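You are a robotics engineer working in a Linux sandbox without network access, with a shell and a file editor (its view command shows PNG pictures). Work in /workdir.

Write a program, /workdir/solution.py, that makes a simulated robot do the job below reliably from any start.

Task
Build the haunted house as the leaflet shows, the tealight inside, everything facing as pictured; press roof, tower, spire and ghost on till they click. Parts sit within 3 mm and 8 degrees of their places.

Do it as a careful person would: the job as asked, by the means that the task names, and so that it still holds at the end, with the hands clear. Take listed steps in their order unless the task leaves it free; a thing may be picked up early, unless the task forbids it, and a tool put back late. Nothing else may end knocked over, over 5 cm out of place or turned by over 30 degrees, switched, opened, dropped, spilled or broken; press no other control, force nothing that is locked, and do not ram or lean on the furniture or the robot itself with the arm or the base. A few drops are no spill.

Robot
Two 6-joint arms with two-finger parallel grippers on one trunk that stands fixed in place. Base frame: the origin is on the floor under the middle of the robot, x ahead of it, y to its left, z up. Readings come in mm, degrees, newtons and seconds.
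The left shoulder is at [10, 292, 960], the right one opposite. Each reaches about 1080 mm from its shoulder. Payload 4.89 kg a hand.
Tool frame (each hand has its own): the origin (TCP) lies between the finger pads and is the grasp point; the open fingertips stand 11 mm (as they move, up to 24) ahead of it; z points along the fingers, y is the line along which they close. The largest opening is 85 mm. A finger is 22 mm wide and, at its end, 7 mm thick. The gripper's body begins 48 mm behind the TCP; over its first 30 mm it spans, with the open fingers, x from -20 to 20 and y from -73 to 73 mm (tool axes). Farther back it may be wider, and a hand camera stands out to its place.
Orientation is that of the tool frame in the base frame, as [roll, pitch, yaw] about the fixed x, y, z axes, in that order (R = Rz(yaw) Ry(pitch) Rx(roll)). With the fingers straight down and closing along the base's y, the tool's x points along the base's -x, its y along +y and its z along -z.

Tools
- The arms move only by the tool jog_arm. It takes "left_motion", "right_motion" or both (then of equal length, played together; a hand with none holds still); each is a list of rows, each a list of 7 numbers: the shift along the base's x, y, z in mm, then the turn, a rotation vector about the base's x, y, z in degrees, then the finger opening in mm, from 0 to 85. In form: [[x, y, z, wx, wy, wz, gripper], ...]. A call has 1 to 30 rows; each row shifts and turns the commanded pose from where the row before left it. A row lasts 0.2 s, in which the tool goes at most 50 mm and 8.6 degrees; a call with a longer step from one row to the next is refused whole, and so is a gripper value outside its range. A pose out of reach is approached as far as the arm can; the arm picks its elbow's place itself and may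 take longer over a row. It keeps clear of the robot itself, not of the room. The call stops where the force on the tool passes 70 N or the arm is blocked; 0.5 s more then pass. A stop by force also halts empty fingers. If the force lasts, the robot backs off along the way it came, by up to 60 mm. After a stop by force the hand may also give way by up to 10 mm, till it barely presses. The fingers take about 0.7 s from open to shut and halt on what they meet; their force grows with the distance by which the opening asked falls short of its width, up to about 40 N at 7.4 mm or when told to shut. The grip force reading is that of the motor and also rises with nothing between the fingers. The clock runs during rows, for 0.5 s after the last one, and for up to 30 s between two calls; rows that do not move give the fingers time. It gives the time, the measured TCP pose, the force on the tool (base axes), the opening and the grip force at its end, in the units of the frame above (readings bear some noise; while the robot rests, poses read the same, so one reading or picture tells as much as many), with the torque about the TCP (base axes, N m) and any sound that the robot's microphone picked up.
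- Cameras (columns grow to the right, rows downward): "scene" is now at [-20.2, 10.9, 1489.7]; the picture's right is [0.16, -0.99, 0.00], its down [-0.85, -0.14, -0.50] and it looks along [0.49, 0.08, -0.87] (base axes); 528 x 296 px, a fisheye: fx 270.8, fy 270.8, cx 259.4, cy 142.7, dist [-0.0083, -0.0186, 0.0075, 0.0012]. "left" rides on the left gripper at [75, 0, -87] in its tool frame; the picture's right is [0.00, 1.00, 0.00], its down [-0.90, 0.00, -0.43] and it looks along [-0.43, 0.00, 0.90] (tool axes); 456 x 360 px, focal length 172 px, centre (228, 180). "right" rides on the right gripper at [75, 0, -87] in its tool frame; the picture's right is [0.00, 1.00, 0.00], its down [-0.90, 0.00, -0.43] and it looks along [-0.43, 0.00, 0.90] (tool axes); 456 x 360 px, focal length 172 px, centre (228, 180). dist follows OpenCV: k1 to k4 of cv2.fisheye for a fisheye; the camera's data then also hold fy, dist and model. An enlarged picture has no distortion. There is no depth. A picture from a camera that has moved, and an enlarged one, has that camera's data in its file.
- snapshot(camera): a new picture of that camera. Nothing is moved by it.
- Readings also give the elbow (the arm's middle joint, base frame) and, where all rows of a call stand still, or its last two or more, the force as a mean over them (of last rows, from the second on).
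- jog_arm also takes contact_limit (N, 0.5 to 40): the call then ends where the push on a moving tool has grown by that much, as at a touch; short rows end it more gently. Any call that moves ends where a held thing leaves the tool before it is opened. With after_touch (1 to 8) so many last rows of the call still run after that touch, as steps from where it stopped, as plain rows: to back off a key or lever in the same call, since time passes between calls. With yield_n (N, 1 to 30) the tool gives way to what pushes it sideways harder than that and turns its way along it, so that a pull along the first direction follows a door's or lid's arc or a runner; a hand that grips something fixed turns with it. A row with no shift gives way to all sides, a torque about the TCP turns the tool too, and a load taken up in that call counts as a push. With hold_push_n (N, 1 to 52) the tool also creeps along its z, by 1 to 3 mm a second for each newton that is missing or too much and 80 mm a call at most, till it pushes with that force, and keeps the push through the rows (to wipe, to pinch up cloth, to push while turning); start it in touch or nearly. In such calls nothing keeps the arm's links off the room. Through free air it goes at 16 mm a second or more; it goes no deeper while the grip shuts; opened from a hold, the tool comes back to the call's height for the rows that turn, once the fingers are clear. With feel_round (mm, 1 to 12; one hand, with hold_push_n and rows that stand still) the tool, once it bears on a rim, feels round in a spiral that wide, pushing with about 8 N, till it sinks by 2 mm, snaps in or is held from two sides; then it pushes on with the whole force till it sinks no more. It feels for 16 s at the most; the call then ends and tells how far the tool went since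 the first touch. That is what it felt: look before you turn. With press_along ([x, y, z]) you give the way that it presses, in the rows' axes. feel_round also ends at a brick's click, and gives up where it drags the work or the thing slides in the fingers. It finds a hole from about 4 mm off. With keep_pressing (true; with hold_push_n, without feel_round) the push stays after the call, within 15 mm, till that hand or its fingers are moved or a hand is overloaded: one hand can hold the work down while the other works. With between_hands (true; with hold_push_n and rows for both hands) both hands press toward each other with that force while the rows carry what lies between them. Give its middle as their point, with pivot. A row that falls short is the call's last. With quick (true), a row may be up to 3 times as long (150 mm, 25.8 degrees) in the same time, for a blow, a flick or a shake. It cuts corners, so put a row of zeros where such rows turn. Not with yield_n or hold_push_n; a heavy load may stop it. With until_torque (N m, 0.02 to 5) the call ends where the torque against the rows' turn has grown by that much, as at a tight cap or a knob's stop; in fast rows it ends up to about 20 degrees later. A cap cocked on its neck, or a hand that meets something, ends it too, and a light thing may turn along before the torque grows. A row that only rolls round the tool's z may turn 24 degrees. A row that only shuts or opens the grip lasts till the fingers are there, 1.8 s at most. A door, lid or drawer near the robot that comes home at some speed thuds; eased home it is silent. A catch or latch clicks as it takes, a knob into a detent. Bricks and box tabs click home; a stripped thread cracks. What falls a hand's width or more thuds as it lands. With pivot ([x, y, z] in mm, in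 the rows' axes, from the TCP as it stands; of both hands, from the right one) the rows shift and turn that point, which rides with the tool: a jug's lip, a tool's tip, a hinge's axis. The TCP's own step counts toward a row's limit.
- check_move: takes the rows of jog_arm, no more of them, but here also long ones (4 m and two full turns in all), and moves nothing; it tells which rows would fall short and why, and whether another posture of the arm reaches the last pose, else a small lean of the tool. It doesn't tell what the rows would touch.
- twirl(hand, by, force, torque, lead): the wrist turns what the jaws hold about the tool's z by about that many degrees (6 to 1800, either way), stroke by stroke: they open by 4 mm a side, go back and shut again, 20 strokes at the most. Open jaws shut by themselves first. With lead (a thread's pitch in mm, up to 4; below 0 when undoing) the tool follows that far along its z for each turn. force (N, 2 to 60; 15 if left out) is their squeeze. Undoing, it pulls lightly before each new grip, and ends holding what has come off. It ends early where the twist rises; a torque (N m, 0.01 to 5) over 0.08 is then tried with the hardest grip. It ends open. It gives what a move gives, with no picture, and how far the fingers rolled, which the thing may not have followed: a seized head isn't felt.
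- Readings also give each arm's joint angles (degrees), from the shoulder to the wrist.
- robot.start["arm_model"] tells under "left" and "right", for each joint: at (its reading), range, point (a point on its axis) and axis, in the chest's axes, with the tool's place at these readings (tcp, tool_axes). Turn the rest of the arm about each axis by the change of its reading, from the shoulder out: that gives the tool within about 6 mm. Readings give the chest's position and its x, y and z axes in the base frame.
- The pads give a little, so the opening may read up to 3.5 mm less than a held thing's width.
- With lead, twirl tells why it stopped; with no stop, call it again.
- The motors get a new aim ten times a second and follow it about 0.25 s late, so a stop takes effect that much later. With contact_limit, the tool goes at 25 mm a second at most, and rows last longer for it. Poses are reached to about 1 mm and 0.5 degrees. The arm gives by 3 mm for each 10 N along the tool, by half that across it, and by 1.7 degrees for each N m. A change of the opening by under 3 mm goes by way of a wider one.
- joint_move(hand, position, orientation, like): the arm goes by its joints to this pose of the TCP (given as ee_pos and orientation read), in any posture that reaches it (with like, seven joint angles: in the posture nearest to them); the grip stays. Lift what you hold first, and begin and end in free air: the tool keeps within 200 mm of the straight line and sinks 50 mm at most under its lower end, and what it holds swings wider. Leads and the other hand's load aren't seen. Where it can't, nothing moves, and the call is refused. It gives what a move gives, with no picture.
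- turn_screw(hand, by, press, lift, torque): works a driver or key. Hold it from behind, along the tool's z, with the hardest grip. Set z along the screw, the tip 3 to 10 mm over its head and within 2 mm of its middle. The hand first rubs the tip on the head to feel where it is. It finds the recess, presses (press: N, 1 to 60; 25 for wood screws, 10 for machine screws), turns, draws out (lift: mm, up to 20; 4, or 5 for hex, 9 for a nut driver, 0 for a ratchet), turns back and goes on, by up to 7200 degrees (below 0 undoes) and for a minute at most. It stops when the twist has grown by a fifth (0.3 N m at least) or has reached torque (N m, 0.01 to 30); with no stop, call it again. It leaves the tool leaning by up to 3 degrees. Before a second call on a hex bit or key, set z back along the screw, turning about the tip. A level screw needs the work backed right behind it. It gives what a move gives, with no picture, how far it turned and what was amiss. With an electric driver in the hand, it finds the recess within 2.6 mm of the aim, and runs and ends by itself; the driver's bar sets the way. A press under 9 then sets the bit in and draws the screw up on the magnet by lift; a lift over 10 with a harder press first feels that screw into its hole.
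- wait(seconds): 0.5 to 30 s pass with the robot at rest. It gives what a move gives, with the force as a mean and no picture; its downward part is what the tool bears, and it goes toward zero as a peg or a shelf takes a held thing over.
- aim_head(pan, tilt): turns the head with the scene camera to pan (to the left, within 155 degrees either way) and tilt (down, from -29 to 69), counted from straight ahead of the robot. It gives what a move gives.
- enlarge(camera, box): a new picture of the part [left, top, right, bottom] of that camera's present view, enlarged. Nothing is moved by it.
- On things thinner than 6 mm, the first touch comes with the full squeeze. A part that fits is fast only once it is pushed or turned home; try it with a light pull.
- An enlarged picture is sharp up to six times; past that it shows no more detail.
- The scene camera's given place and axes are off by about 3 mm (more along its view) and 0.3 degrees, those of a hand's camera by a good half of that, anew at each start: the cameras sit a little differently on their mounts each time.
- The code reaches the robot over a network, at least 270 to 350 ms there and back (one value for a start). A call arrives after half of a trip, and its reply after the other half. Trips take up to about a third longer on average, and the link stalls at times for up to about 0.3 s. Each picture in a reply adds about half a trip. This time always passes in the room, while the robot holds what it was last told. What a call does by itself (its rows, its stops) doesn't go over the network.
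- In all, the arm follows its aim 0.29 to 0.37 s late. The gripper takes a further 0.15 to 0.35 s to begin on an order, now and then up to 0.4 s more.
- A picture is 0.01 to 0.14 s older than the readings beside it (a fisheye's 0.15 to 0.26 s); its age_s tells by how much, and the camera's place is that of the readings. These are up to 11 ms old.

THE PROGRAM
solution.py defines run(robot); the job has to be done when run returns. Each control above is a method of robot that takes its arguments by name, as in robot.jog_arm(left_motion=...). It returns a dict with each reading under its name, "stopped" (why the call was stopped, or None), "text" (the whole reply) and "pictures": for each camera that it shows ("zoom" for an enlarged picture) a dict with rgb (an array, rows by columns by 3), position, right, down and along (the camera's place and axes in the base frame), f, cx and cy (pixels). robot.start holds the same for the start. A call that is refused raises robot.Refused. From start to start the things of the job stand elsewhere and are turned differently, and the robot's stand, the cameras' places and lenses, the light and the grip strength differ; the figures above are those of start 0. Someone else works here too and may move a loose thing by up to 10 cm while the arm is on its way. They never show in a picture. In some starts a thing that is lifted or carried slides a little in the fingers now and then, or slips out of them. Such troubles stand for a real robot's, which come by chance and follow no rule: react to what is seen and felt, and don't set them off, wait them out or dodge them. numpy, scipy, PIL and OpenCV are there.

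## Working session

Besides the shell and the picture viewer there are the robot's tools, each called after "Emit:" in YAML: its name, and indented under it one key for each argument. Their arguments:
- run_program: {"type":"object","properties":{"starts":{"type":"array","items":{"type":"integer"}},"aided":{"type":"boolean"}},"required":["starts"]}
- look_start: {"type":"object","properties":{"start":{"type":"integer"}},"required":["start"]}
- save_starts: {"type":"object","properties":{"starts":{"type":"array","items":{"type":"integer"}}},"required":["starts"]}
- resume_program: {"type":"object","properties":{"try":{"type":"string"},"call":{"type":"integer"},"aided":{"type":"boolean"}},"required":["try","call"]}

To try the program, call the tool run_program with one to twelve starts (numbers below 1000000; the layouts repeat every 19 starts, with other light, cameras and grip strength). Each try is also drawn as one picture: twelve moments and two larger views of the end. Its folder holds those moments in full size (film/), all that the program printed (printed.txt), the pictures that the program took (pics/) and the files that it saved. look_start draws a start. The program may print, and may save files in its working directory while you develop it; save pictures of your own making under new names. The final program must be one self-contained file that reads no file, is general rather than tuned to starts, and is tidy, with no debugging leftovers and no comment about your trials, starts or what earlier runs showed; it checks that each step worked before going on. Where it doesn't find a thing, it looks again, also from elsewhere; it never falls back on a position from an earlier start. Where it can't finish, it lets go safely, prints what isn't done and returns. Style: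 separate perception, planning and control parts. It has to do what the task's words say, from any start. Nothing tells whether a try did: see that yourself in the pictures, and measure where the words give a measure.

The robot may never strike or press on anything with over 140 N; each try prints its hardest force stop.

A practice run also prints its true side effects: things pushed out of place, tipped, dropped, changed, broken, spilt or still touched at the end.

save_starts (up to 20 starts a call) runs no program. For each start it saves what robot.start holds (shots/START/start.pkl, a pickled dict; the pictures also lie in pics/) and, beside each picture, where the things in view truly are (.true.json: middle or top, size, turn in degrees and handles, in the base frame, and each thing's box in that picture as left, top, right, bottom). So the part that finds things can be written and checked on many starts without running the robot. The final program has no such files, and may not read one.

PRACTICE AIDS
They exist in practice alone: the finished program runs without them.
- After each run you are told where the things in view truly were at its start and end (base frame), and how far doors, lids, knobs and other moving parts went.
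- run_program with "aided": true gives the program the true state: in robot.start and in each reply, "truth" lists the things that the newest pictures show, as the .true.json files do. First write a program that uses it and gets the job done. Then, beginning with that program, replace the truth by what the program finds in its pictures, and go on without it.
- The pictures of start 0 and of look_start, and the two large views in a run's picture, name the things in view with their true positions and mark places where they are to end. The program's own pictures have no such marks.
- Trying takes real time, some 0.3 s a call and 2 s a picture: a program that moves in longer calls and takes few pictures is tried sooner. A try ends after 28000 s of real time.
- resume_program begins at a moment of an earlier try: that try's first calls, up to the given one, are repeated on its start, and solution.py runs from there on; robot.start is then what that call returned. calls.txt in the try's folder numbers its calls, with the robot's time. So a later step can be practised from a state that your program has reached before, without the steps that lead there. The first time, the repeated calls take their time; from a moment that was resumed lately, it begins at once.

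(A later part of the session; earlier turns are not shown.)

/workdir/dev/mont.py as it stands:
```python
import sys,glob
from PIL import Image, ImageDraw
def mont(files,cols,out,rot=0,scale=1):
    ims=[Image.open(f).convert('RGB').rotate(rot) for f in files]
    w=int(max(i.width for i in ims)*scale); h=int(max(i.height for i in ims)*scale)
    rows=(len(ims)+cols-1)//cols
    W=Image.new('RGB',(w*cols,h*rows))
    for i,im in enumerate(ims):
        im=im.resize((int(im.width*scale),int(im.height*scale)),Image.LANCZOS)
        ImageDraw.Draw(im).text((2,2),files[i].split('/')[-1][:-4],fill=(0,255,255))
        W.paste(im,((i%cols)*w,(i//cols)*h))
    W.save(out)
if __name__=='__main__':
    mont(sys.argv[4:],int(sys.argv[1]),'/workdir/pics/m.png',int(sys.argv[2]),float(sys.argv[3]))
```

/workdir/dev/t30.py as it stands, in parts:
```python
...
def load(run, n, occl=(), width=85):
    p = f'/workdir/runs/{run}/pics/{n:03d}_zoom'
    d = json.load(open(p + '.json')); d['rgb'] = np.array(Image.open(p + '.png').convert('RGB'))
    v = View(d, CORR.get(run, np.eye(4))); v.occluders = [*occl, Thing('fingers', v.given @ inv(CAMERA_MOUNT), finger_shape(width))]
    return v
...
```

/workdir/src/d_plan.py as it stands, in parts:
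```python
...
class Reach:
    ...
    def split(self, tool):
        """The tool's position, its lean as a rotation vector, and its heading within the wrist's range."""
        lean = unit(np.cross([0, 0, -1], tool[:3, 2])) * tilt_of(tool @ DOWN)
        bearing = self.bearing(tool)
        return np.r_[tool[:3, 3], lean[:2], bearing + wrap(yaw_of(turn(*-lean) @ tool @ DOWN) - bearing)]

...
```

```bash
cd /workdir && cat src/a_geometry.py src/b_fit.py src/c_colour.py src/d_plan.py src/e_control.py | cmp - solution.py && echo "solution.py = clean build"; ls runs/038_start114 runs/038_start114/film; head -5 runs/038_start114/calls.txt | cut -c1-250; sed -n 100,112p runs/038_start114/calls.txt | cut -c1-250; cat dev/span.sh; for d in runs/038_*; do echo $d $(grep -ci "click\|snap" $d/calls.txt) $(grep -ci "left the tool\|thud" $d/calls.txt); done
```

```text
solution.py = clean build
runs/038_start114:
calls.txt
film
film.png
pics
printed.txt
solution.py

runs/038_start114/film:
00_0s.png
01_30s.png
02_57s.png
03_90s.png
04_116s.png
05_147s.png
06_183s.png
07_230s.png
08_285s.png
09_375s.png
10_469s.png
11_560s.png
1 3.4 s jog_arm
2 6.4 s jog_arm
3 6.7 s enlarge
4 9.8 s jog_arm
5 10.1 s enlarge
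100 195.4 s jog_arm
101 196.7 s jog_arm
102 197.0 s enlarge
103 198.8 s jog_arm
104 201.2 s jog_arm
105 206.0 s jog_arm
106 206.3 s enlarge
107 207.4 s enlarge
108 208.9 s jog_arm
109 211.0 s jog_arm
110 212.2 s jog_arm
111 213.5 s jog_arm
112 214.8 s jog_arm
#!/bin/bash
# span.sh RUN T0 T1 : the zoom pictures taken between two robot times
paste <(awk '$4=="enlarge" {print $2}' /workdir/runs/$1/calls.txt) <(ls /workdir/runs/$1/pics/*_zoom.png | sort -V) | awk -v a=$2 -v b=$3 '$1>=a && $1<=b {print $2}'
runs/038_start109 0 0
runs/038_start110 0 0
runs/038_start111 0 0
runs/038_start112 0 0
runs/038_start113 0 0
runs/038_start114 0 0
runs/038_start115 0 0
runs/038_start116 0 0
runs/038_start117 0 0
runs/038_start118 0 0
runs/038_start119 0 0
runs/038_start125 0 0
```

View /workdir/runs/038_start114/film.png

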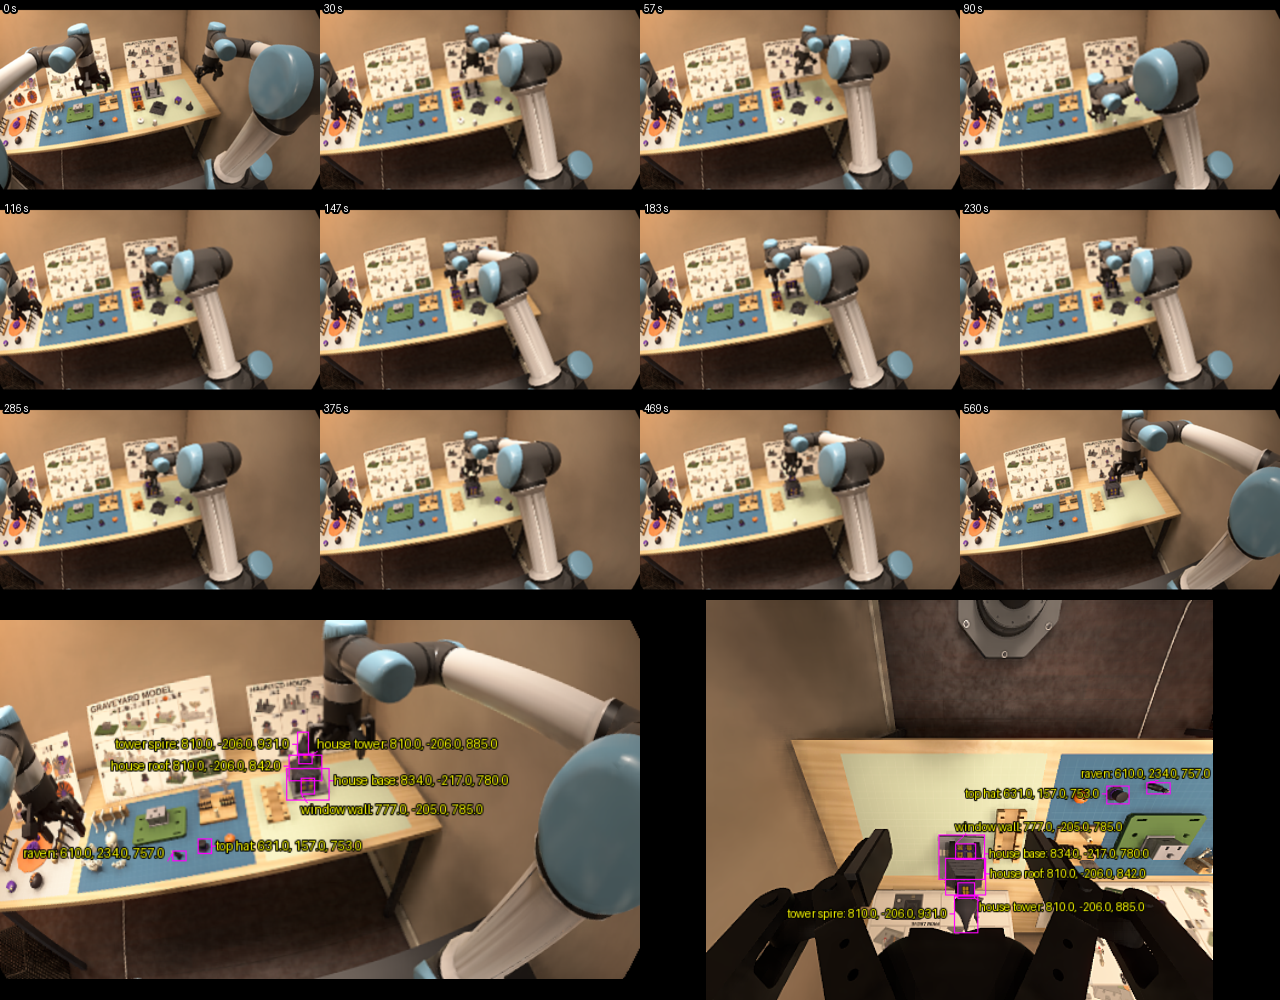

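```bash
cd /workdir && python3 dev/mont.py 6 180 0.5 $(dev/span.sh 038_start114 275 345) $(dev/span.sh 038_start125 365 420) && dev/span.sh 038_start114 275 345 | wc -l; for d in runs/038_*; do echo $d pictures $(grep -c enlarge $d/calls.txt) $(awk '{g=$2-t; t=$2; if (g>14) printf "%d(+%d) ", $2, g}' $d/calls.txt); done; for d in runs/037_*; do echo $d pictures $(grep -c enlarge $d/calls.txt); done
```

```text
7
runs/038_start109 pictures 90 477(+15)
runs/038_start110 pictures 86
runs/038_start111 pictures 79
runs/038_start112 pictures 84 108(+14)
runs/038_start113 pictures 83
runs/038_start114 pictures 79
runs/038_start115 pictures 80
runs/038_start116 pictures 81
runs/038_start117 pictures 78
runs/038_start118 pictures 83 632(+14)
runs/038_start119 pictures 91
runs/038_start125 pictures 87 103(+14)
runs/037_start100 pictures 101
runs/037_start101 pictures 88
runs/037_start102 pictures 92
runs/037_start103 pictures 81
runs/037_start104 pictures 81
runs/037_start105 pictures 97
runs/037_start106 pictures 96
runs/037_start107 pictures 84
runs/037_start108 pictures 85
runs/037_start97 pictures 100
runs/037_start98 pictures 90
runs/037_start99 pictures 80
```

View /workdir/pics/m.png

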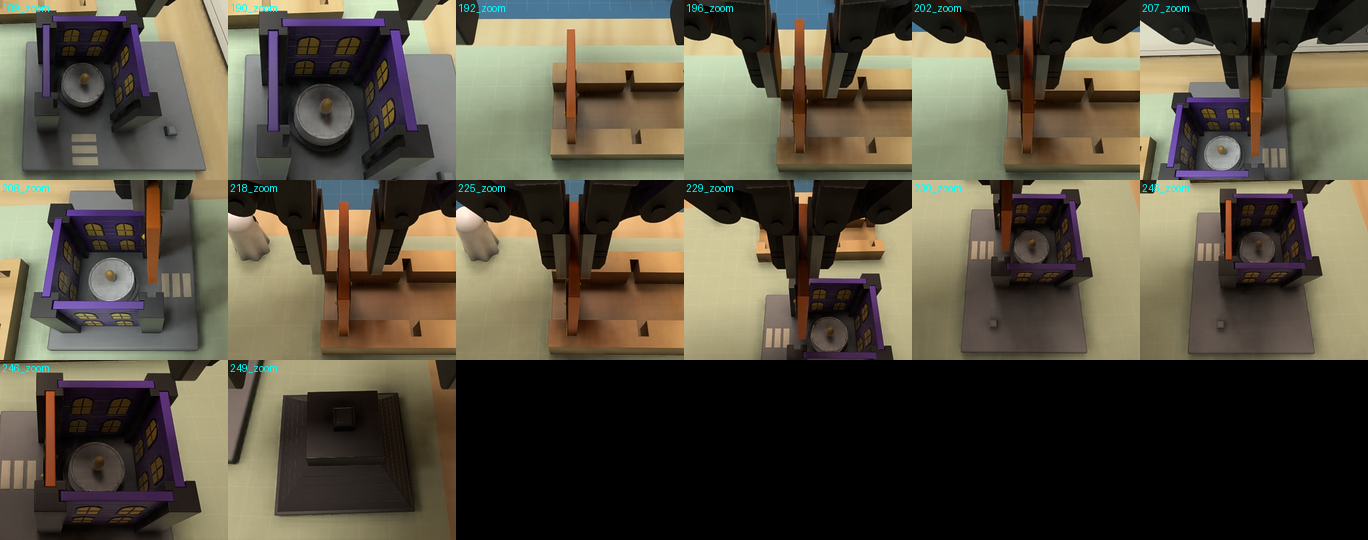

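```bash
cd /workdir && python3 dev/mont.py 12 180 0.3 $(dev/span.sh 038_start109 70 999) && cp pics/m.png pics/m109.png && python3 dev/mont.py 12 180 0.3 $(dev/span.sh 038_start119 70 999) && cp pics/m.png pics/m119.png
python3 - <<'EOF'
# a review after a setback shows as high survey views later than the first look round
import json,glob,re
for d in sorted(glob.glob('/workdir/runs/03[78]_*')):
    fs=sorted(glob.glob(d+'/pics/*_zoom.json'),key=lambda f:int(re.findall(r'(\d+)_zoom',f)[0]))
    ts=[float(l.split()[1]) for l in open(d+'/calls.txt') if 'enlarge' in l]
    def z(f):
        j=json.load(open(f)); j=j.get('camera',j) if isinstance(j.get('camera'),dict) else j
        return (j.get('position') or j.get('pos'))[2]
    print(d[-12:],[round(t) for f,t in zip(fs,ts) if z(f)>1150 and t>30])
EOF
```

```text
037_start100 [77, 80, 84, 87, 90]
037_start101 []
037_start102 []
037_start103 []
037_start104 []
037_start105 [169, 173, 176, 179, 475, 479, 482, 485]
037_start106 [584, 588, 590, 594]
037_start107 []
037_start108 []
/037_start97 [154, 158, 162, 166]
/037_start98 [143, 146, 150, 154]
/037_start99 []
038_start109 [426, 430, 433, 436]
038_start110 []
038_start111 []
038_start112 []
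038_start113 []
038_start114 []
038_start115 []
038_start116 []
038_start117 []
038_start118 []
038_start119 []
038_start125 []
```

View /workdir/pics/m109.png

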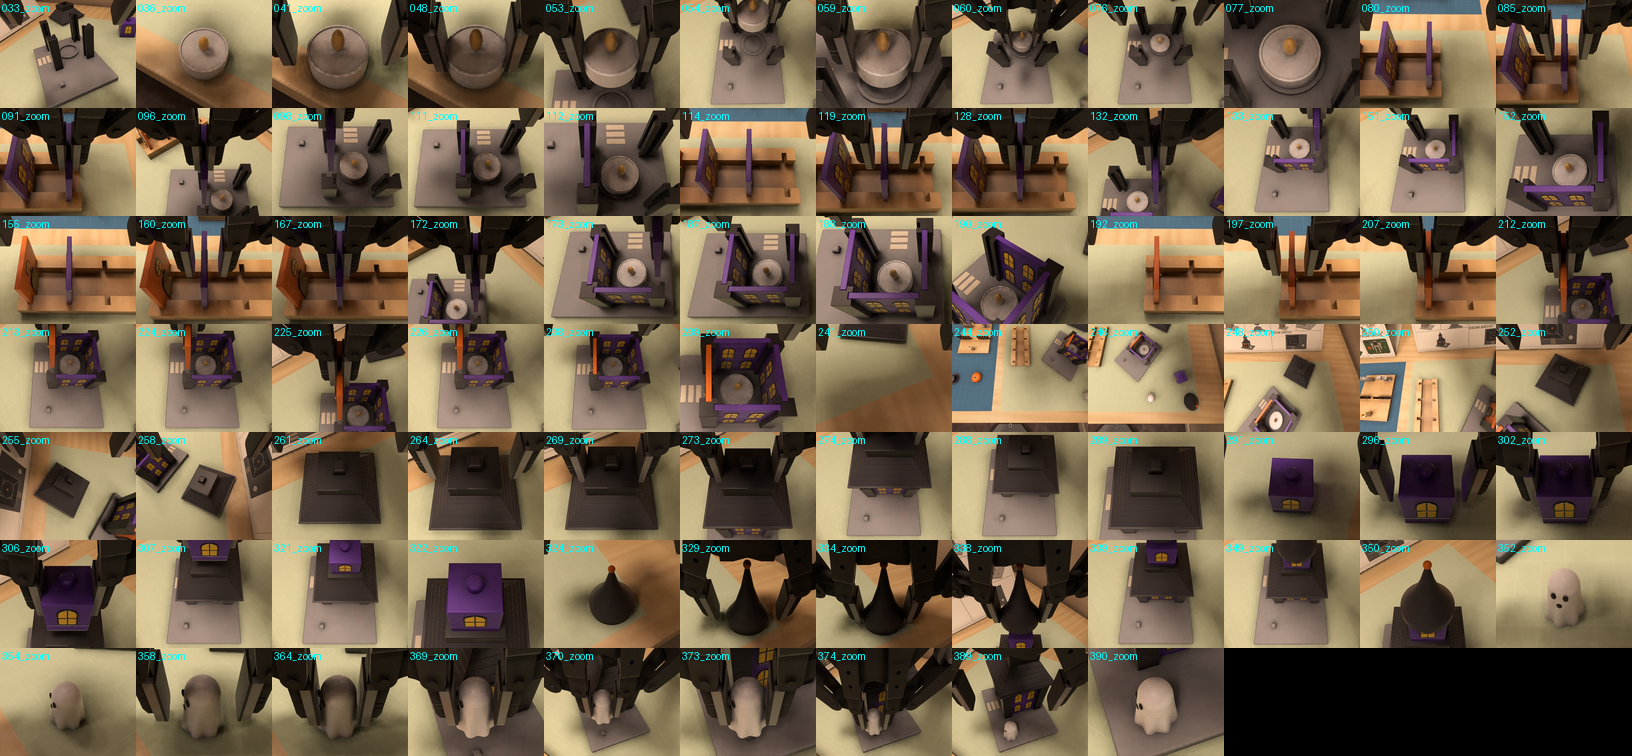

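View /workdir/pics/m119.png

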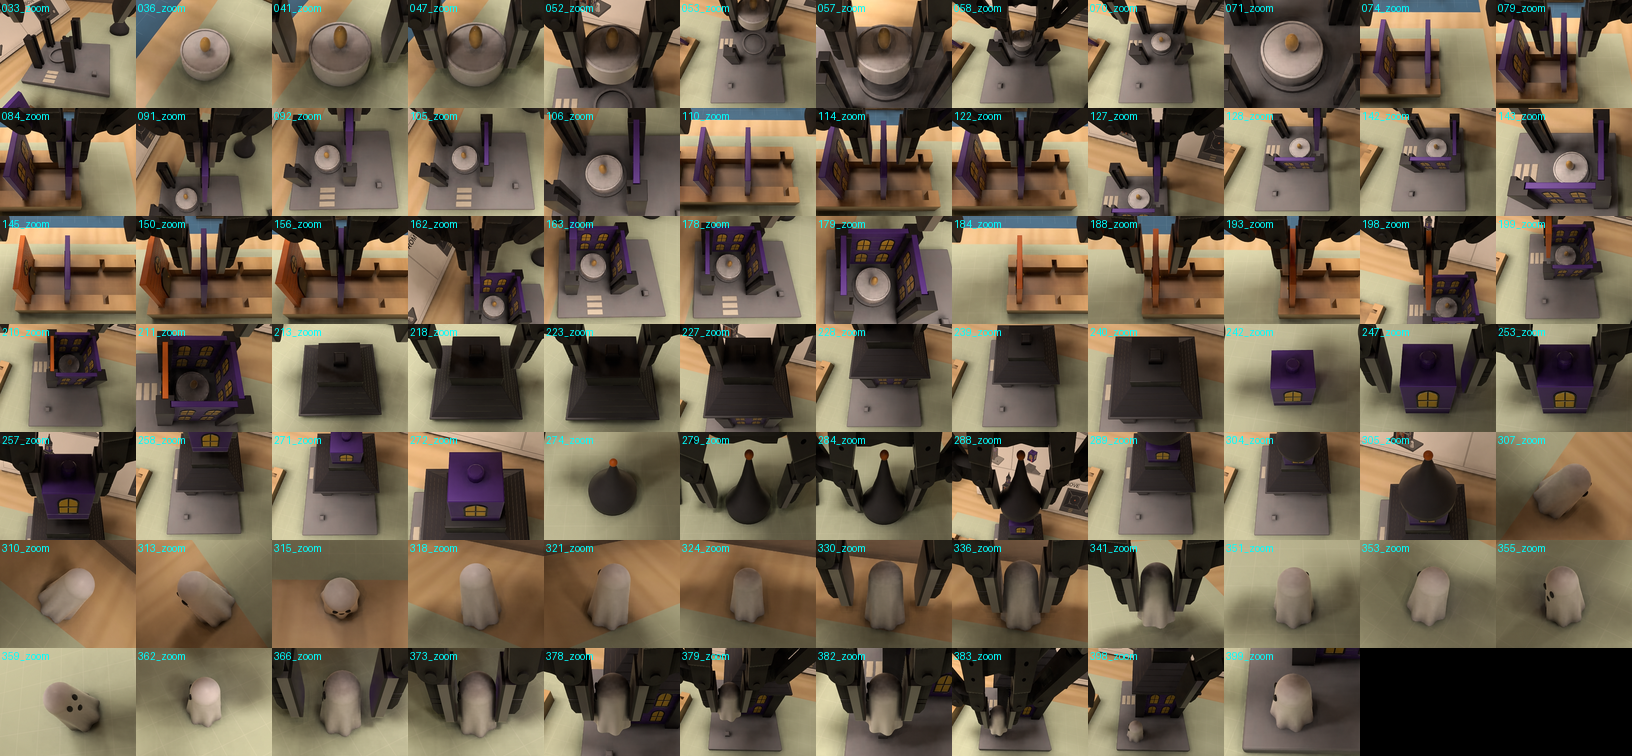

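Emit:
run_program:
  starts: [120,121,122,123,124,126,127,128,129,130,131,132]

```text
start 120: the program ran to its end; ended at 631 s after 313 calls; force stops 0; side effects: none; picture: runs/039_start120/film.png
truly, at the start (base frame, mm): house base middle [765.0, -259.0, 780.0], turned -144.0 degrees; door wall middle [739.0, -88.0, 778.0], turned -90.0 degrees; window wall middle [784.0, -88.0, 778.0], turned -90.0 degrees; window wall middle [829.0, -88.0, 778.0], turned -90.0 degrees; window wall middle [874.0, -88.0, 778.0], turned -90.0 degrees; battery tealight middle [880.0, -7.0, 757.0], turned 169.0 degrees; house roof middle [869.0, -436.0, 768.0], turned -151.0 degrees; house tower middle [911.0, -214.0, 762.0], turned -119.0 degrees; tower spire middle [629.0, -415.0, 770.0], turned -124.0 degrees; yard ghost middle [599.0, -332.0, 761.0], turned 136.0 degrees; grinning pumpkin middle [686.0, 72.0, 755.0], turned -76.0 degrees; top hat middle [681.0, 157.0, 753.0], turned -90.0 degrees; raven middle [660.0, 234.0, 757.0], turned -102.0 degrees; toy candle middle [788.0, 102.0, 770.0], turned -90.0 degrees; picket fence middle [831.0, 64.0, 766.0], turned -90.0 degrees; picket fence middle [831.0, 140.0, 766.0], turned -90.0 degrees
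truly, at the end (base frame, mm): house base middle [760.0, -263.0, 780.0], turned -145.0 degrees; door wall middle [766.0, -230.0, 785.0], turned -145.0 degrees; window wall middle [812.0, -238.0, 785.0], turned 125.0 degrees; window wall middle [804.0, -284.0, 785.0], turned -145.0 degrees; window wall middle [758.0, -276.0, 785.0], turned -55.0 degrees; battery tealight middle [784.0, -257.0, 767.0], turned 130.0 degrees; house roof middle [785.0, -257.0, 842.0], turned -54.0 degrees; house tower middle [785.0, -257.0, 885.0], turned -54.0 degrees; tower spire middle [785.0, -257.0, 931.0], turned -89.0 degrees; yard ghost middle [699.0, -268.0, 771.0], turned -145.0 degrees; raven middle [660.0, 234.0, 757.0], turned -102.0 degrees
The haunted house is built.

start 121: the program ran to its end; ended at 788 s after 368 calls; force stops 0; side effects: none; picture: runs/039_start121/film.png
truly, at the start (base frame, mm): house base middle [740.0, -269.0, 780.0], turned -84.0 degrees; door wall middle [739.0, -88.0, 778.0], turned -90.0 degrees; window wall middle [784.0, -88.0, 778.0], turned -90.0 degrees; window wall middle [829.0, -88.0, 778.0], turned -90.0 degrees; window wall middle [874.0, -88.0, 778.0], turned -90.0 degrees; battery tealight middle [795.0, -408.0, 757.0], turned 92.0 degrees; house roof middle [894.0, -309.0, 768.0], turned -74.0 degrees; house tower middle [655.0, -102.0, 762.0], turned 156.0 degrees; tower spire middle [656.0, -490.0, 770.0], turned 126.0 degrees; yard ghost middle [823.0, -524.0, 761.0], turned 40.0 degrees; grinning pumpkin middle [686.0, 72.0, 755.0], turned -76.0 degrees; top hat middle [681.0, 157.0, 753.0], turned -90.0 degrees; toy candle middle [788.0, 102.0, 770.0], turned -90.0 degrees; raven middle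 [660.0, 234.0, 757.0], turned -102.0 degrees; picket fence middle [831.0, 64.0, 766.0], turned -90.0 degrees; picket fence middle [831.0, 140.0, 766.0], turned -90.0 degrees
truly, at the end (base frame, mm): house base middle [740.0, -267.0, 780.0], turned -84.0 degrees; door wall middle [715.0, -245.0, 785.0], turned 96.0 degrees; window wall middle [745.0, -209.0, 785.0], turned -174.0 degrees; window wall middle [751.0, -274.0, 785.0], turned -174.0 degrees; battery tealight middle [748.0, -242.0, 767.0], turned 98.0 degrees; house roof middle [748.0, -242.0, 842.0], turned -84.0 degrees; house tower middle [748.0, -242.0, 885.0], turned -174.0 degrees; tower spire middle [748.0, -242.0, 931.0], turned -153.0 degrees; yard ghost middle [715.0, -321.0, 771.0], turned -85.0 degrees; raven middle [660.0, 234.0, 757.0], turned -102.0 degrees
The haunted house is built.

start 122: the program ran to its end; ended at 651 s after 318 calls; force stops 0; side effects: none; picture: runs/039_start122/film.png
truly, at the start (base frame, mm): house base middle [634.0, -399.0, 780.0], turned 178.0 degrees; door wall middle [539.0, -188.0, 778.0], turned -90.0 degrees; window wall middle [584.0, -188.0, 778.0], turned -90.0 degrees; window wall middle [629.0, -188.0, 778.0], turned -90.0 degrees; window wall middle [674.0, -188.0, 778.0], turned -90.0 degrees; battery tealight middle [439.0, -584.0, 757.0], turned 16.0 degrees; house roof middle [592.0, -562.0, 768.0], turned 45.0 degrees; house tower middle [487.0, -349.0, 762.0], turned 85.0 degrees; tower spire middle [435.0, -210.0, 770.0], turned -144.0 degrees; yard ghost middle [399.0, -334.0, 761.0], turned -130.0 degrees; grinning pumpkin middle [486.0, -28.0, 755.0], turned -76.0 degrees; toy candle middle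 [588.0, 2.0, 770.0], turned -90.0 degrees; top hat middle [481.0, 57.0, 753.0], turned -90.0 degrees; picket fence middle [631.0, -36.0, 766.0], turned -90.0 degrees; grave cross middle [686.0, -36.0, 779.0], turned -90.0 degrees; picket fence middle [631.0, 40.0, 766.0], turned -90.0 degrees
truly, at the end (base frame, mm): house base middle [632.0, -398.0, 780.0], turned 178.0 degrees; door wall middle [656.0, -375.0, 785.0], turned 178.0 degrees; window wall middle [688.0, -409.0, 785.0], turned 88.0 degrees; window wall middle [654.0, -442.0, 785.0], turned 178.0 degrees; window wall middle [622.0, -407.0, 785.0], turned 88.0 degrees; battery tealight middle [655.0, -409.0, 767.0], turned 44.0 degrees; house roof middle [655.0, -408.0, 842.0], turned 88.0 degrees; house tower middle [655.0, -408.0, 885.0], turned 88.0 degrees; tower spire middle [655.0, -408.0, 931.0], turned -161.0 degrees; yard ghost middle [581.0, -365.0, 771.0], turned 179.0 degrees; leg bone middle [664.0, 431.0, 767.0], turned -180.0 degrees; leg bone middle [664.0, 469.0, 767.0], turned 180.0 degrees; arm bone middle [665.0, 393.0, 768.0], turned 180.0 degrees; arm bone middle [665.0, 355.0, 768.0], turned 180.0 degrees; graveyard plinth middle [601.0, 207.0, 771.0], turned -90.0 degrees; raven middle [460.0, 134.0, 757.0], turned -102.0 degrees
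The haunted house is built.

start 123: the program ran to its end; ended at 738 s after 369 calls; force stops 0; side effects: none; picture: runs/039_start123/film.png
truly, at the start (base frame, mm): house base middle [702.0, -298.0, 780.0], turned -107.0 degrees; door wall middle [688.0, -138.0, 778.0], turned -90.0 degrees; window wall middle [733.0, -138.0, 778.0], turned -90.0 degrees; window wall middle [778.0, -138.0, 778.0], turned -90.0 degrees; window wall middle [823.0, -138.0, 778.0], turned -90.0 degrees; battery tealight middle [636.0, -525.0, 757.0], turned 75.0 degrees; house roof middle [845.0, -540.0, 768.0], turned -158.0 degrees; house tower middle [567.0, -230.0, 762.0], turned -156.0 degrees; tower spire middle [641.0, -446.0, 770.0], turned -75.0 degrees; yard ghost middle [863.0, -360.0, 761.0], turned 100.0 degrees; grinning pumpkin middle [636.0, 22.0, 755.0], turned -76.0 degrees; top hat middle [631.0, 107.0, 753.0], turned -90.0 degrees; toy candle middle [738.0, 52.0, 770.0], turned -90.0 degrees; raven middle [610.0, 184.0, 757.0], turned -102.0 degrees; picket fence middle [781.0, 14.0, 766.0], turned -90.0 degrees; picket fence middle [781.0, 90.0, 766.0], turned -90.0 degrees
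truly, at the end (base frame, mm): house base middle [699.0, -300.0, 780.0], turned -108.0 degrees; door wall middle [685.0, -270.0, 785.0], turned -108.0 degrees; window wall middle [726.0, -249.0, 785.0], turned 162.0 degrees; window wall middle [748.0, -290.0, 785.0], turned -108.0 degrees; window wall middle [706.0, -312.0, 785.0], turned 162.0 degrees; house roof middle [716.0, -280.0, 842.0], turned -108.0 degrees; house tower middle [716.0, -280.0, 885.0], turned 162.0 degrees; tower spire middle [716.0, -280.0, 931.0], turned -93.0 degrees; yard ghost middle [654.0, -340.0, 771.0], turned -108.0 degrees; raven middle [610.0, 184.0, 757.0], turned -102.0 degrees
The haunted house is built.

start 124: the program ran to its end; ended at 617 s after 320 calls; force stops 0; side effects: none; picture: runs/039_start124/film.png
truly, at the start (base frame, mm): house base middle [743.0, -243.0, 780.0], turned 91.0 degrees; door wall middle [689.0, -88.0, 778.0], turned -90.0 degrees; window wall middle [734.0, -88.0, 778.0], turned -90.0 degrees; window wall middle [779.0, -88.0, 778.0], turned -90.0 degrees; window wall middle [824.0, -88.0, 778.0], turned -90.0 degrees; battery tealight middle [606.0, -92.0, 757.0], turned -116.0 degrees; house roof middle [745.0, -436.0, 768.0], turned 84.0 degrees; house tower middle [584.0, -480.0, 762.0], turned 124.0 degrees; tower spire middle [609.0, -274.0, 770.0], turned -160.0 degrees; yard ghost middle [851.0, -171.0, 761.0], turned -37.0 degrees; grinning pumpkin middle [636.0, 72.0, 755.0], turned -76.0 degrees; top hat middle [631.0, 157.0, 753.0], turned -90.0 degrees; toy candle middle [738.0, 102.0, 770.0], turned -90.0 degrees; picket fence middle [781.0, 64.0, 766.0], turned -90.0 degrees; raven middle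 [610.0, 234.0, 757.0], turned -102.0 degrees; picket fence middle [781.0, 140.0, 766.0], turned -90.0 degrees
truly, at the end (base frame, mm): house base middle [744.0, -243.0, 780.0], turned 91.0 degrees; door wall middle [768.0, -266.0, 785.0], turned 91.0 degrees; window wall middle [736.0, -300.0, 785.0], turned -179.0 degrees; window wall middle [702.0, -267.0, 785.0], turned -89.0 degrees; window wall middle [734.0, -234.0, 785.0], turned -179.0 degrees; battery tealight middle [735.0, -267.0, 767.0], turned -145.0 degrees; house roof middle [735.0, -267.0, 842.0], turned -179.0 degrees; house tower middle [735.0, -267.0, 885.0], turned -179.0 degrees; tower spire middle [735.0, -267.0, 931.0], turned -174.0 degrees; yard ghost middle [774.0, -190.0, 771.0], turned 92.0 degrees; raven middle [610.0, 234.0, 757.0], turned -102.0 degrees; top hat middle [631.0, 157.0, 753.0], turned -90.0 degrees
The haunted house is built.

start 126: the program ran to its end; ended at 1040 s after 465 calls; force stops 0; side effects: none; picture: runs/039_start126/film.png
truly, at the start (base frame, mm): house base middle [683.0, -296.0, 780.0], turned 100.0 degrees; door wall middle [689.0, -138.0, 778.0], turned -90.0 degrees; window wall middle [734.0, -138.0, 778.0], turned -90.0 degrees; window wall middle [779.0, -138.0, 778.0], turned -90.0 degrees; window wall middle [824.0, -138.0, 778.0], turned -90.0 degrees; battery tealight middle [747.0, -437.0, 757.0], turned 69.0 degrees; house roof middle [883.0, -232.0, 768.0], turned 91.0 degrees; house tower middle [676.0, -510.0, 762.0], turned 118.0 degrees; tower spire middle [844.0, -375.0, 770.0], turned 120.0 degrees; yard ghost middle [686.0, -580.0, 761.0], turned -105.0 degrees; grinning pumpkin middle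 [636.0, 22.0, 755.0], turned -76.0 degrees; top hat middle [631.0, 107.0, 753.0], turned -90.0 degrees; toy candle middle [738.0, 52.0, 770.0], turned -90.0 degrees; raven middle [610.0, 184.0, 757.0], turned -102.0 degrees; picket fence middle [781.0, 14.0, 766.0], turned -90.0 degrees; picket fence middle [781.0, 90.0, 766.0], turned -90.0 degrees
truly, at the end (base frame, mm): house base middle [682.0, -295.0, 780.0], turned 100.0 degrees; door wall middle [708.0, -315.0, 785.0], turned 100.0 degrees; window wall middle [681.0, -353.0, 785.0], turned -170.0 degrees; window wall middle [643.0, -326.0, 785.0], turned 100.0 degrees; window wall middle [670.0, -288.0, 785.0], turned -170.0 degrees; battery tealight middle [675.0, -320.0, 767.0], turned 78.0 degrees; house roof middle [676.0, -320.0, 842.0], turned 100.0 degrees; house tower middle [676.0, -320.0, 885.0], turned -170.0 degrees; tower spire middle [676.0, -320.0, 931.0], turned 130.0 degrees; yard ghost middle [703.0, -239.0, 771.0], turned 100.0 degrees; raven middle [610.0, 184.0, 757.0], turned -102.0 degrees
The haunted house is built.

start 127: the program ran to its end; ended at 682 s after 334 calls; force stops 0; side effects: none; picture: runs/039_start127/film.png
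truly, at the start (base frame, mm): house base middle [853.0, -283.0, 780.0], turned -5.0 degrees; door wall middle [739.0, -88.0, 778.0], turned -90.0 degrees; window wall middle [784.0, -88.0, 778.0], turned -90.0 degrees; window wall middle [829.0, -88.0, 778.0], turned -90.0 degrees; window wall middle [874.0, -88.0, 778.0], turned -90.0 degrees; battery tealight middle [614.0, -244.0, 757.0], turned 126.0 degrees; house roof middle [794.0, -460.0, 768.0], turned 179.0 degrees; house tower middle [881.0, -406.0, 762.0], turned -5.0 degrees; tower spire middle [705.0, -211.0, 770.0], turned -124.0 degrees; yard ghost middle [786.0, -173.0, 761.0], turned 76.0 degrees; grinning pumpkin middle [686.0, 72.0, 755.0], turned -76.0 degrees; top hat middle [681.0, 157.0, 753.0], turned -90.0 degrees; toy candle middle [788.0, 102.0, 770.0], turned -90.0 degrees; raven middle [660.0, 234.0, 757.0], turned -102.0 degrees; picket fence middle [831.0, 64.0, 766.0], turned -90.0 degrees; picket fence middle [831.0, 140.0, 766.0], turned -90.0 degrees
truly, at the end (base frame, mm): house base middle [850.0, -285.0, 780.0], turned -6.0 degrees; door wall middle [823.0, -305.0, 785.0], turned 174.0 degrees; window wall middle [794.0, -269.0, 785.0], turned -96.0 degrees; window wall middle [830.0, -240.0, 785.0], turned 174.0 degrees; window wall middle [860.0, -276.0, 785.0], turned 84.0 degrees; battery tealight middle [827.0, -272.0, 767.0], turned 120.0 degrees; house roof middle [827.0, -273.0, 842.0], turned 174.0 degrees; house tower middle [827.0, -273.0, 885.0], turned -6.0 degrees; tower spire middle [827.0, -273.0, 931.0], turned -130.0 degrees; yard ghost middle [898.0, -321.0, 771.0], turned -5.0 degrees; raven middle [660.0, 234.0, 757.0], turned -102.0 degrees
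The haunted house is built.

start 128: the program ran to its end; ended at 712 s after 335 calls; force stops 0; side effects: none; picture: runs/039_start128/film.png
truly, at the start (base frame, mm): house base middle [671.0, -274.0, 780.0], turned 143.0 degrees; door wall middle [639.0, -88.0, 778.0], turned -90.0 degrees; window wall middle [684.0, -88.0, 778.0], turned -90.0 degrees; window wall middle [729.0, -88.0, 778.0], turned -90.0 degrees; window wall middle [774.0, -88.0, 778.0], turned -90.0 degrees; battery tealight middle [487.0, -166.0, 757.0], turned 73.0 degrees; house roof middle [795.0, -462.0, 768.0], turned 68.0 degrees; house tower middle [590.0, -425.0, 762.0], turned 18.0 degrees; tower spire middle [515.0, -457.0, 770.0], turned 94.0 degrees; yard ghost middle [527.0, -321.0, 761.0], turned -106.0 degrees; grinning pumpkin middle [586.0, 72.0, 755.0], turned -76.0 degrees; toy candle middle [688.0, 102.0, 770.0], turned -90.0 degrees; top hat middle [581.0, 157.0, 753.0], turned -90.0 degrees; picket fence middle [731.0, 64.0, 766.0], turned -90.0 degrees; grave cross middle [786.0, 64.0, 779.0], turned -90.0 degrees; picket fence middle [731.0, 140.0, 766.0], turned -90.0 degrees
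truly, at the end (base frame, mm): house base middle [672.0, -271.0, 780.0], turned 143.0 degrees; door wall middle [705.0, -268.0, 785.0], turned 143.0 degrees; window wall middle [711.0, -314.0, 785.0], turned -127.0 degrees; window wall middle [665.0, -320.0, 785.0], turned 143.0 degrees; window wall middle [659.0, -273.0, 785.0], turned -127.0 degrees; battery tealight middle [684.0, -294.0, 767.0], turned 6.0 degrees; house roof middle [685.0, -294.0, 842.0], turned -37.0 degrees; house tower middle [685.0, -294.0, 885.0], turned -37.0 degrees; tower spire middle [685.0, -294.0, 931.0], turned 93.0 degrees; yard ghost middle [649.0, -215.0, 771.0], turned 143.0 degrees; raven middle [560.0, 234.0, 757.0], turned -102.0 degrees; graveyard plinth middle [701.0, 307.0, 771.0], turned -90.0 degrees; top hat middle [581.0, 157.0, 753.0], turned -90.0 degrees; grinning pumpkin middle [586.0, 72.0, 755.0], turned -76.0 degrees
The haunted house is built.

start 129: the program ran to its end; ended at 718 s after 351 calls; force stops 0; side effects: none; picture: runs/039_start129/film.png
truly, at the start (base frame, mm): house base middle [687.0, -264.0, 780.0], turned 70.0 degrees; door wall middle [639.0, -88.0, 778.0], turned -90.0 degrees; window wall middle [684.0, -88.0, 778.0], turned -90.0 degrees; window wall middle [729.0, -88.0, 778.0], turned -90.0 degrees; window wall middle [774.0, -88.0, 778.0], turned -90.0 degrees; battery tealight middle [738.0, -7.0, 757.0], turned 64.0 degrees; house roof middle [773.0, -443.0, 768.0], turned -174.0 degrees; house tower middle [560.0, -539.0, 762.0], turned 28.0 degrees; tower spire middle [522.0, -132.0, 770.0], turned 33.0 degrees; yard ghost middle [810.0, -273.0, 761.0], turned 117.0 degrees; grinning pumpkin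 middle [586.0, 72.0, 755.0], turned -76.0 degrees; toy candle middle [688.0, 102.0, 770.0], turned -90.0 degrees; top hat middle [581.0, 157.0, 753.0], turned -90.0 degrees; picket fence middle [731.0, 64.0, 766.0], turned -90.0 degrees; picket fence middle [731.0, 140.0, 766.0], turned -90.0 degrees; grave cross middle [786.0, 64.0, 779.0], turned -90.0 degrees
truly, at the end (base frame, mm): house base middle [686.0, -267.0, 780.0], turned 69.0 degrees; door wall middle [699.0, -298.0, 785.0], turned -111.0 degrees; window wall middle [656.0, -317.0, 785.0], turned 159.0 degrees; window wall middle [637.0, -275.0, 785.0], turned -111.0 degrees; window wall middle [679.0, -255.0, 785.0], turned 159.0 degrees; battery tealight middle [669.0, -286.0, 767.0], turned -31.0 degrees; house roof middle [668.0, -286.0, 842.0], turned -111.0 degrees; house tower middle [668.0, -286.0, 885.0], turned 69.0 degrees; tower spire middle [668.0, -286.0, 931.0], turned 102.0 degrees; yard ghost middle [733.0, -230.0, 771.0], turned 69.0 degrees; raven middle [560.0, 234.0, 757.0], turned -102.0 degrees; graveyard plinth middle [701.0, 307.0, 771.0], turned -90.0 degrees; top hat middle [581.0, 157.0, 753.0], turned -90.0 degrees; grinning pumpkin middle [586.0, 72.0, 755.0], turned -76.0 degrees
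The haunted house is built.

start 130: the program ran to its end; ended at 734 s after 359 calls; force stops 0; side effects: none; picture: runs/039_start130/film.png
truly, at the start (base frame, mm): house base middle [704.0, -425.0, 780.0], turned -83.0 degrees; door wall middle [538.0, -188.0, 778.0], turned -90.0 degrees; window wall middle [583.0, -188.0, 778.0], turned -90.0 degrees; window wall middle [628.0, -188.0, 778.0], turned -90.0 degrees; window wall middle [673.0, -188.0, 778.0], turned -90.0 degrees; battery tealight middle [608.0, -276.0, 757.0], turned -177.0 degrees; house roof middle [563.0, -567.0, 768.0], turned -82.0 degrees; house tower middle [493.0, -367.0, 762.0], turned -101.0 degrees; tower spire middle [414.0, -607.0, 770.0], turned -31.0 degrees; yard ghost middle [512.0, -427.0, 761.0], turned 162.0 degrees; toy candle middle [588.0, 2.0, 770.0], turned -90.0 degrees; picket fence middle [631.0, -36.0, 766.0], turned -90.0 degrees; picket fence middle [631.0, 40.0, 766.0], turned -90.0 degrees; grave cross middle [686.0, -36.0, 779.0], turned -90.0 degrees; grinning pumpkin middle [486.0, -28.0, 755.0], turned -76.0 degrees; gravestone middle [686.0, 40.0, 776.0], turned -90.0 degrees
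truly, at the end (base frame, mm): house base middle [701.0, -423.0, 780.0], turned -83.0 degrees; door wall middle [676.0, -401.0, 785.0], turned 97.0 degrees; window wall middle [705.0, -365.0, 785.0], turned -174.0 degrees; window wall middle [742.0, -394.0, 785.0], turned 97.0 degrees; window wall middle [712.0, -431.0, 785.0], turned -174.0 degrees; battery tealight middle [709.0, -398.0, 767.0], turned 143.0 degrees; house roof middle [709.0, -398.0, 842.0], turned 6.0 degrees; house tower middle [709.0, -398.0, 885.0], turned -84.0 degrees; tower spire middle [709.0, -398.0, 931.0], turned 20.0 degrees; yard ghost middle [677.0, -478.0, 771.0], turned -83.0 degrees; leg bone middle [664.0, 431.0, 767.0], turned 180.0 degrees; leg bone middle [664.0, 469.0, 767.0], turned 180.0 degrees; arm bone middle [665.0, 393.0, 768.0], turned 180.0 degrees; arm bone middle [665.0, 355.0, 768.0], turned 180.0 degrees; graveyard plinth middle [601.0, 207.0, 771.0], turned -90.0 degrees; raven middle [460.0, 134.0, 757.0], turned -102.0 degrees
The haunted house is built.

start 131: the program ran to its end; ended at 718 s after 338 calls; force stops 0; side effects: none; picture: runs/039_start131/film.png
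truly, at the start (base frame, mm): house base middle [819.0, -276.0, 780.0], turned 21.0 degrees; door wall middle [689.0, -88.0, 778.0], turned -90.0 degrees; window wall middle [734.0, -88.0, 778.0], turned -90.0 degrees; window wall middle [779.0, -88.0, 778.0], turned -90.0 degrees; window wall middle [824.0, -88.0, 778.0], turned -90.0 degrees; battery tealight middle [626.0, -134.0, 757.0], turned -172.0 degrees; house roof middle [747.0, -457.0, 768.0], turned -80.0 degrees; house tower middle [654.0, -405.0, 762.0], turned -45.0 degrees; tower spire middle [621.0, -239.0, 770.0], turned 25.0 degrees; yard ghost middle [574.0, -398.0, 761.0], turned 1.0 degrees; grinning pumpkin middle [636.0, 72.0, 755.0], turned -76.0 degrees; toy candle middle [738.0, 102.0, 770.0], turned -90.0 degrees; top hat middle [631.0, 157.0, 753.0], turned -90.0 degrees; picket fence middle [781.0, 64.0, 766.0], turned -90.0 degrees; picket fence middle [781.0, 140.0, 766.0], turned -90.0 degrees; grave cross middle [836.0, 64.0, 779.0], turned -90.0 degrees
truly, at the end (base frame, mm): house base middle [818.0, -274.0, 780.0], turned 22.0 degrees; door wall middle [804.0, -304.0, 785.0], turned -158.0 degrees; window wall middle [761.0, -286.0, 785.0], turned 112.0 degrees; window wall middle [780.0, -243.0, 785.0], turned -159.0 degrees; window wall middle [823.0, -261.0, 785.0], turned 112.0 degrees; battery tealight middle [792.0, -273.0, 767.0], turned -150.0 degrees; house roof middle [792.0, -274.0, 842.0], turned 22.0 degrees; house tower middle [792.0, -274.0, 885.0], turned 21.0 degrees; tower spire middle [792.0, -274.0, 931.0], turned 46.0 degrees; yard ghost middle [878.0, -283.0, 771.0], turned 22.0 degrees; raven middle [610.0, 234.0, 757.0], turned -102.0 degrees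; top hat middle [631.0, 157.0, 753.0], turned -90.0 degrees; grinning pumpkin middle [636.0, 72.0, 755.0], turned -76.0 degrees
The haunted house is built.

start 132: the program ran to its end; ended at 1039 s after 464 calls; force stops 0; side effects: none; picture: runs/039_start132/film.png
truly, at the start (base frame, mm): house base middle [437.0, -247.0, 780.0], turned -75.0 degrees; door wall middle [439.0, -88.0, 778.0], turned -90.0 degrees; window wall middle [484.0, -88.0, 778.0], turned -90.0 degrees; window wall middle [529.0, -88.0, 778.0], turned -90.0 degrees; window wall middle [574.0, -88.0, 778.0], turned -90.0 degrees; battery tealight middle [580.0, -218.0, 757.0], turned 145.0 degrees; house roof middle [522.0, -494.0, 768.0], turned 145.0 degrees; house tower middle [299.0, -322.0, 762.0], turned 109.0 degrees; tower spire middle [396.0, -7.0, 770.0], turned -34.0 degrees; yard ghost middle [363.0, -392.0, 761.0], turned 146.0 degrees; grave cross middle [586.0, 64.0, 779.0], turned -90.0 degrees; picket fence middle [531.0, 64.0, 766.0], turned -90.0 degrees; toy candle middle [488.0, 102.0, 770.0], turned -90.0 degrees; gravestone middle [586.0, 140.0, 776.0], turned -90.0 degrees; picket fence middle [531.0, 140.0, 766.0], turned -90.0 degrees; grinning pumpkin middle [386.0, 72.0, 755.0], turned -76.0 degrees
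truly, at the end (base frame, mm): house base middle [438.0, -248.0, 780.0], turned -74.0 degrees; door wall middle [409.0, -231.0, 785.0], turned 106.0 degrees; window wall middle [432.0, -190.0, 785.0], turned 16.0 degrees; window wall middle [473.0, -213.0, 785.0], turned 106.0 degrees; window wall middle [450.0, -253.0, 785.0], turned -164.0 degrees; battery tealight middle [441.0, -222.0, 767.0], turned 146.0 degrees; house roof middle [441.0, -222.0, 842.0], turned 106.0 degrees; house tower middle [441.0, -222.0, 885.0], turned 106.0 degrees; tower spire middle [441.0, -222.0, 931.0], turned -47.0 degrees; yard ghost middle [422.0, -306.0, 771.0], turned -74.0 degrees; arm bone middle [565.0, 455.0, 768.0], turned 180.0 degrees; graveyard plinth middle [501.0, 307.0, 771.0], turned -90.0 degrees; arm bone middle [565.0, 493.0, 768.0], turned 180.0 degrees; leg bone middle [564.0, 531.0, 767.0], turned -180.0 degrees; leg bone middle [564.0, 569.0, 767.0], turned 180.0 degrees; raven middle [360.0, 234.0, 757.0], turned -102.0 degrees
The haunted house is built.
```

```bash
cd /workdir && python3 - <<'EOF'
import json,glob,re
for d in sorted(glob.glob('/workdir/runs/039_*')):
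    fs=sorted(glob.glob(d+'/pics/*_zoom.json'),key=lambda f:int(re.findall(r'(\d+)_zoom',f)[0]))
    ts=[float(l.split()[1]) for l in open(d+'/calls.txt') if 'enlarge' in l]
    def z(f):
        j=json.load(open(f)); j=j.get('camera',j) if isinstance(j.get('camera'),dict) else j
        return (j.get('position') or j.get('pos'))[2]
    print(d[-12:],len(fs),[round(t) for f,t in zip(fs,ts) if z(f)>1150 and t>30])
EOF
python3 dev/mont.py 14 180 0.25 $(dev/span.sh 039_start126 70 1100) && cp pics/m.png pics/m126.png; python3 dev/mont.py 14 180 0.25 $(dev/span.sh 039_start132 70 1100) && cp pics/m.png pics/m132.png
```

```text
039_start120 81 []
039_start121 89 []
039_start122 78 []
039_start123 95 [161, 164, 167, 170]
039_start124 81 []
039_start126 119 [687, 691, 694, 698, 784, 788, 791, 794]
039_start127 88 [375, 379, 382]
039_start128 86 [535, 540, 543, 548]
039_start129 87 []
039_start130 93 [113, 117, 120, 124]
039_start131 87 []
039_start132 129 [320, 324, 327, 331, 510, 513, 517, 520, 912, 916, 919, 923]
```

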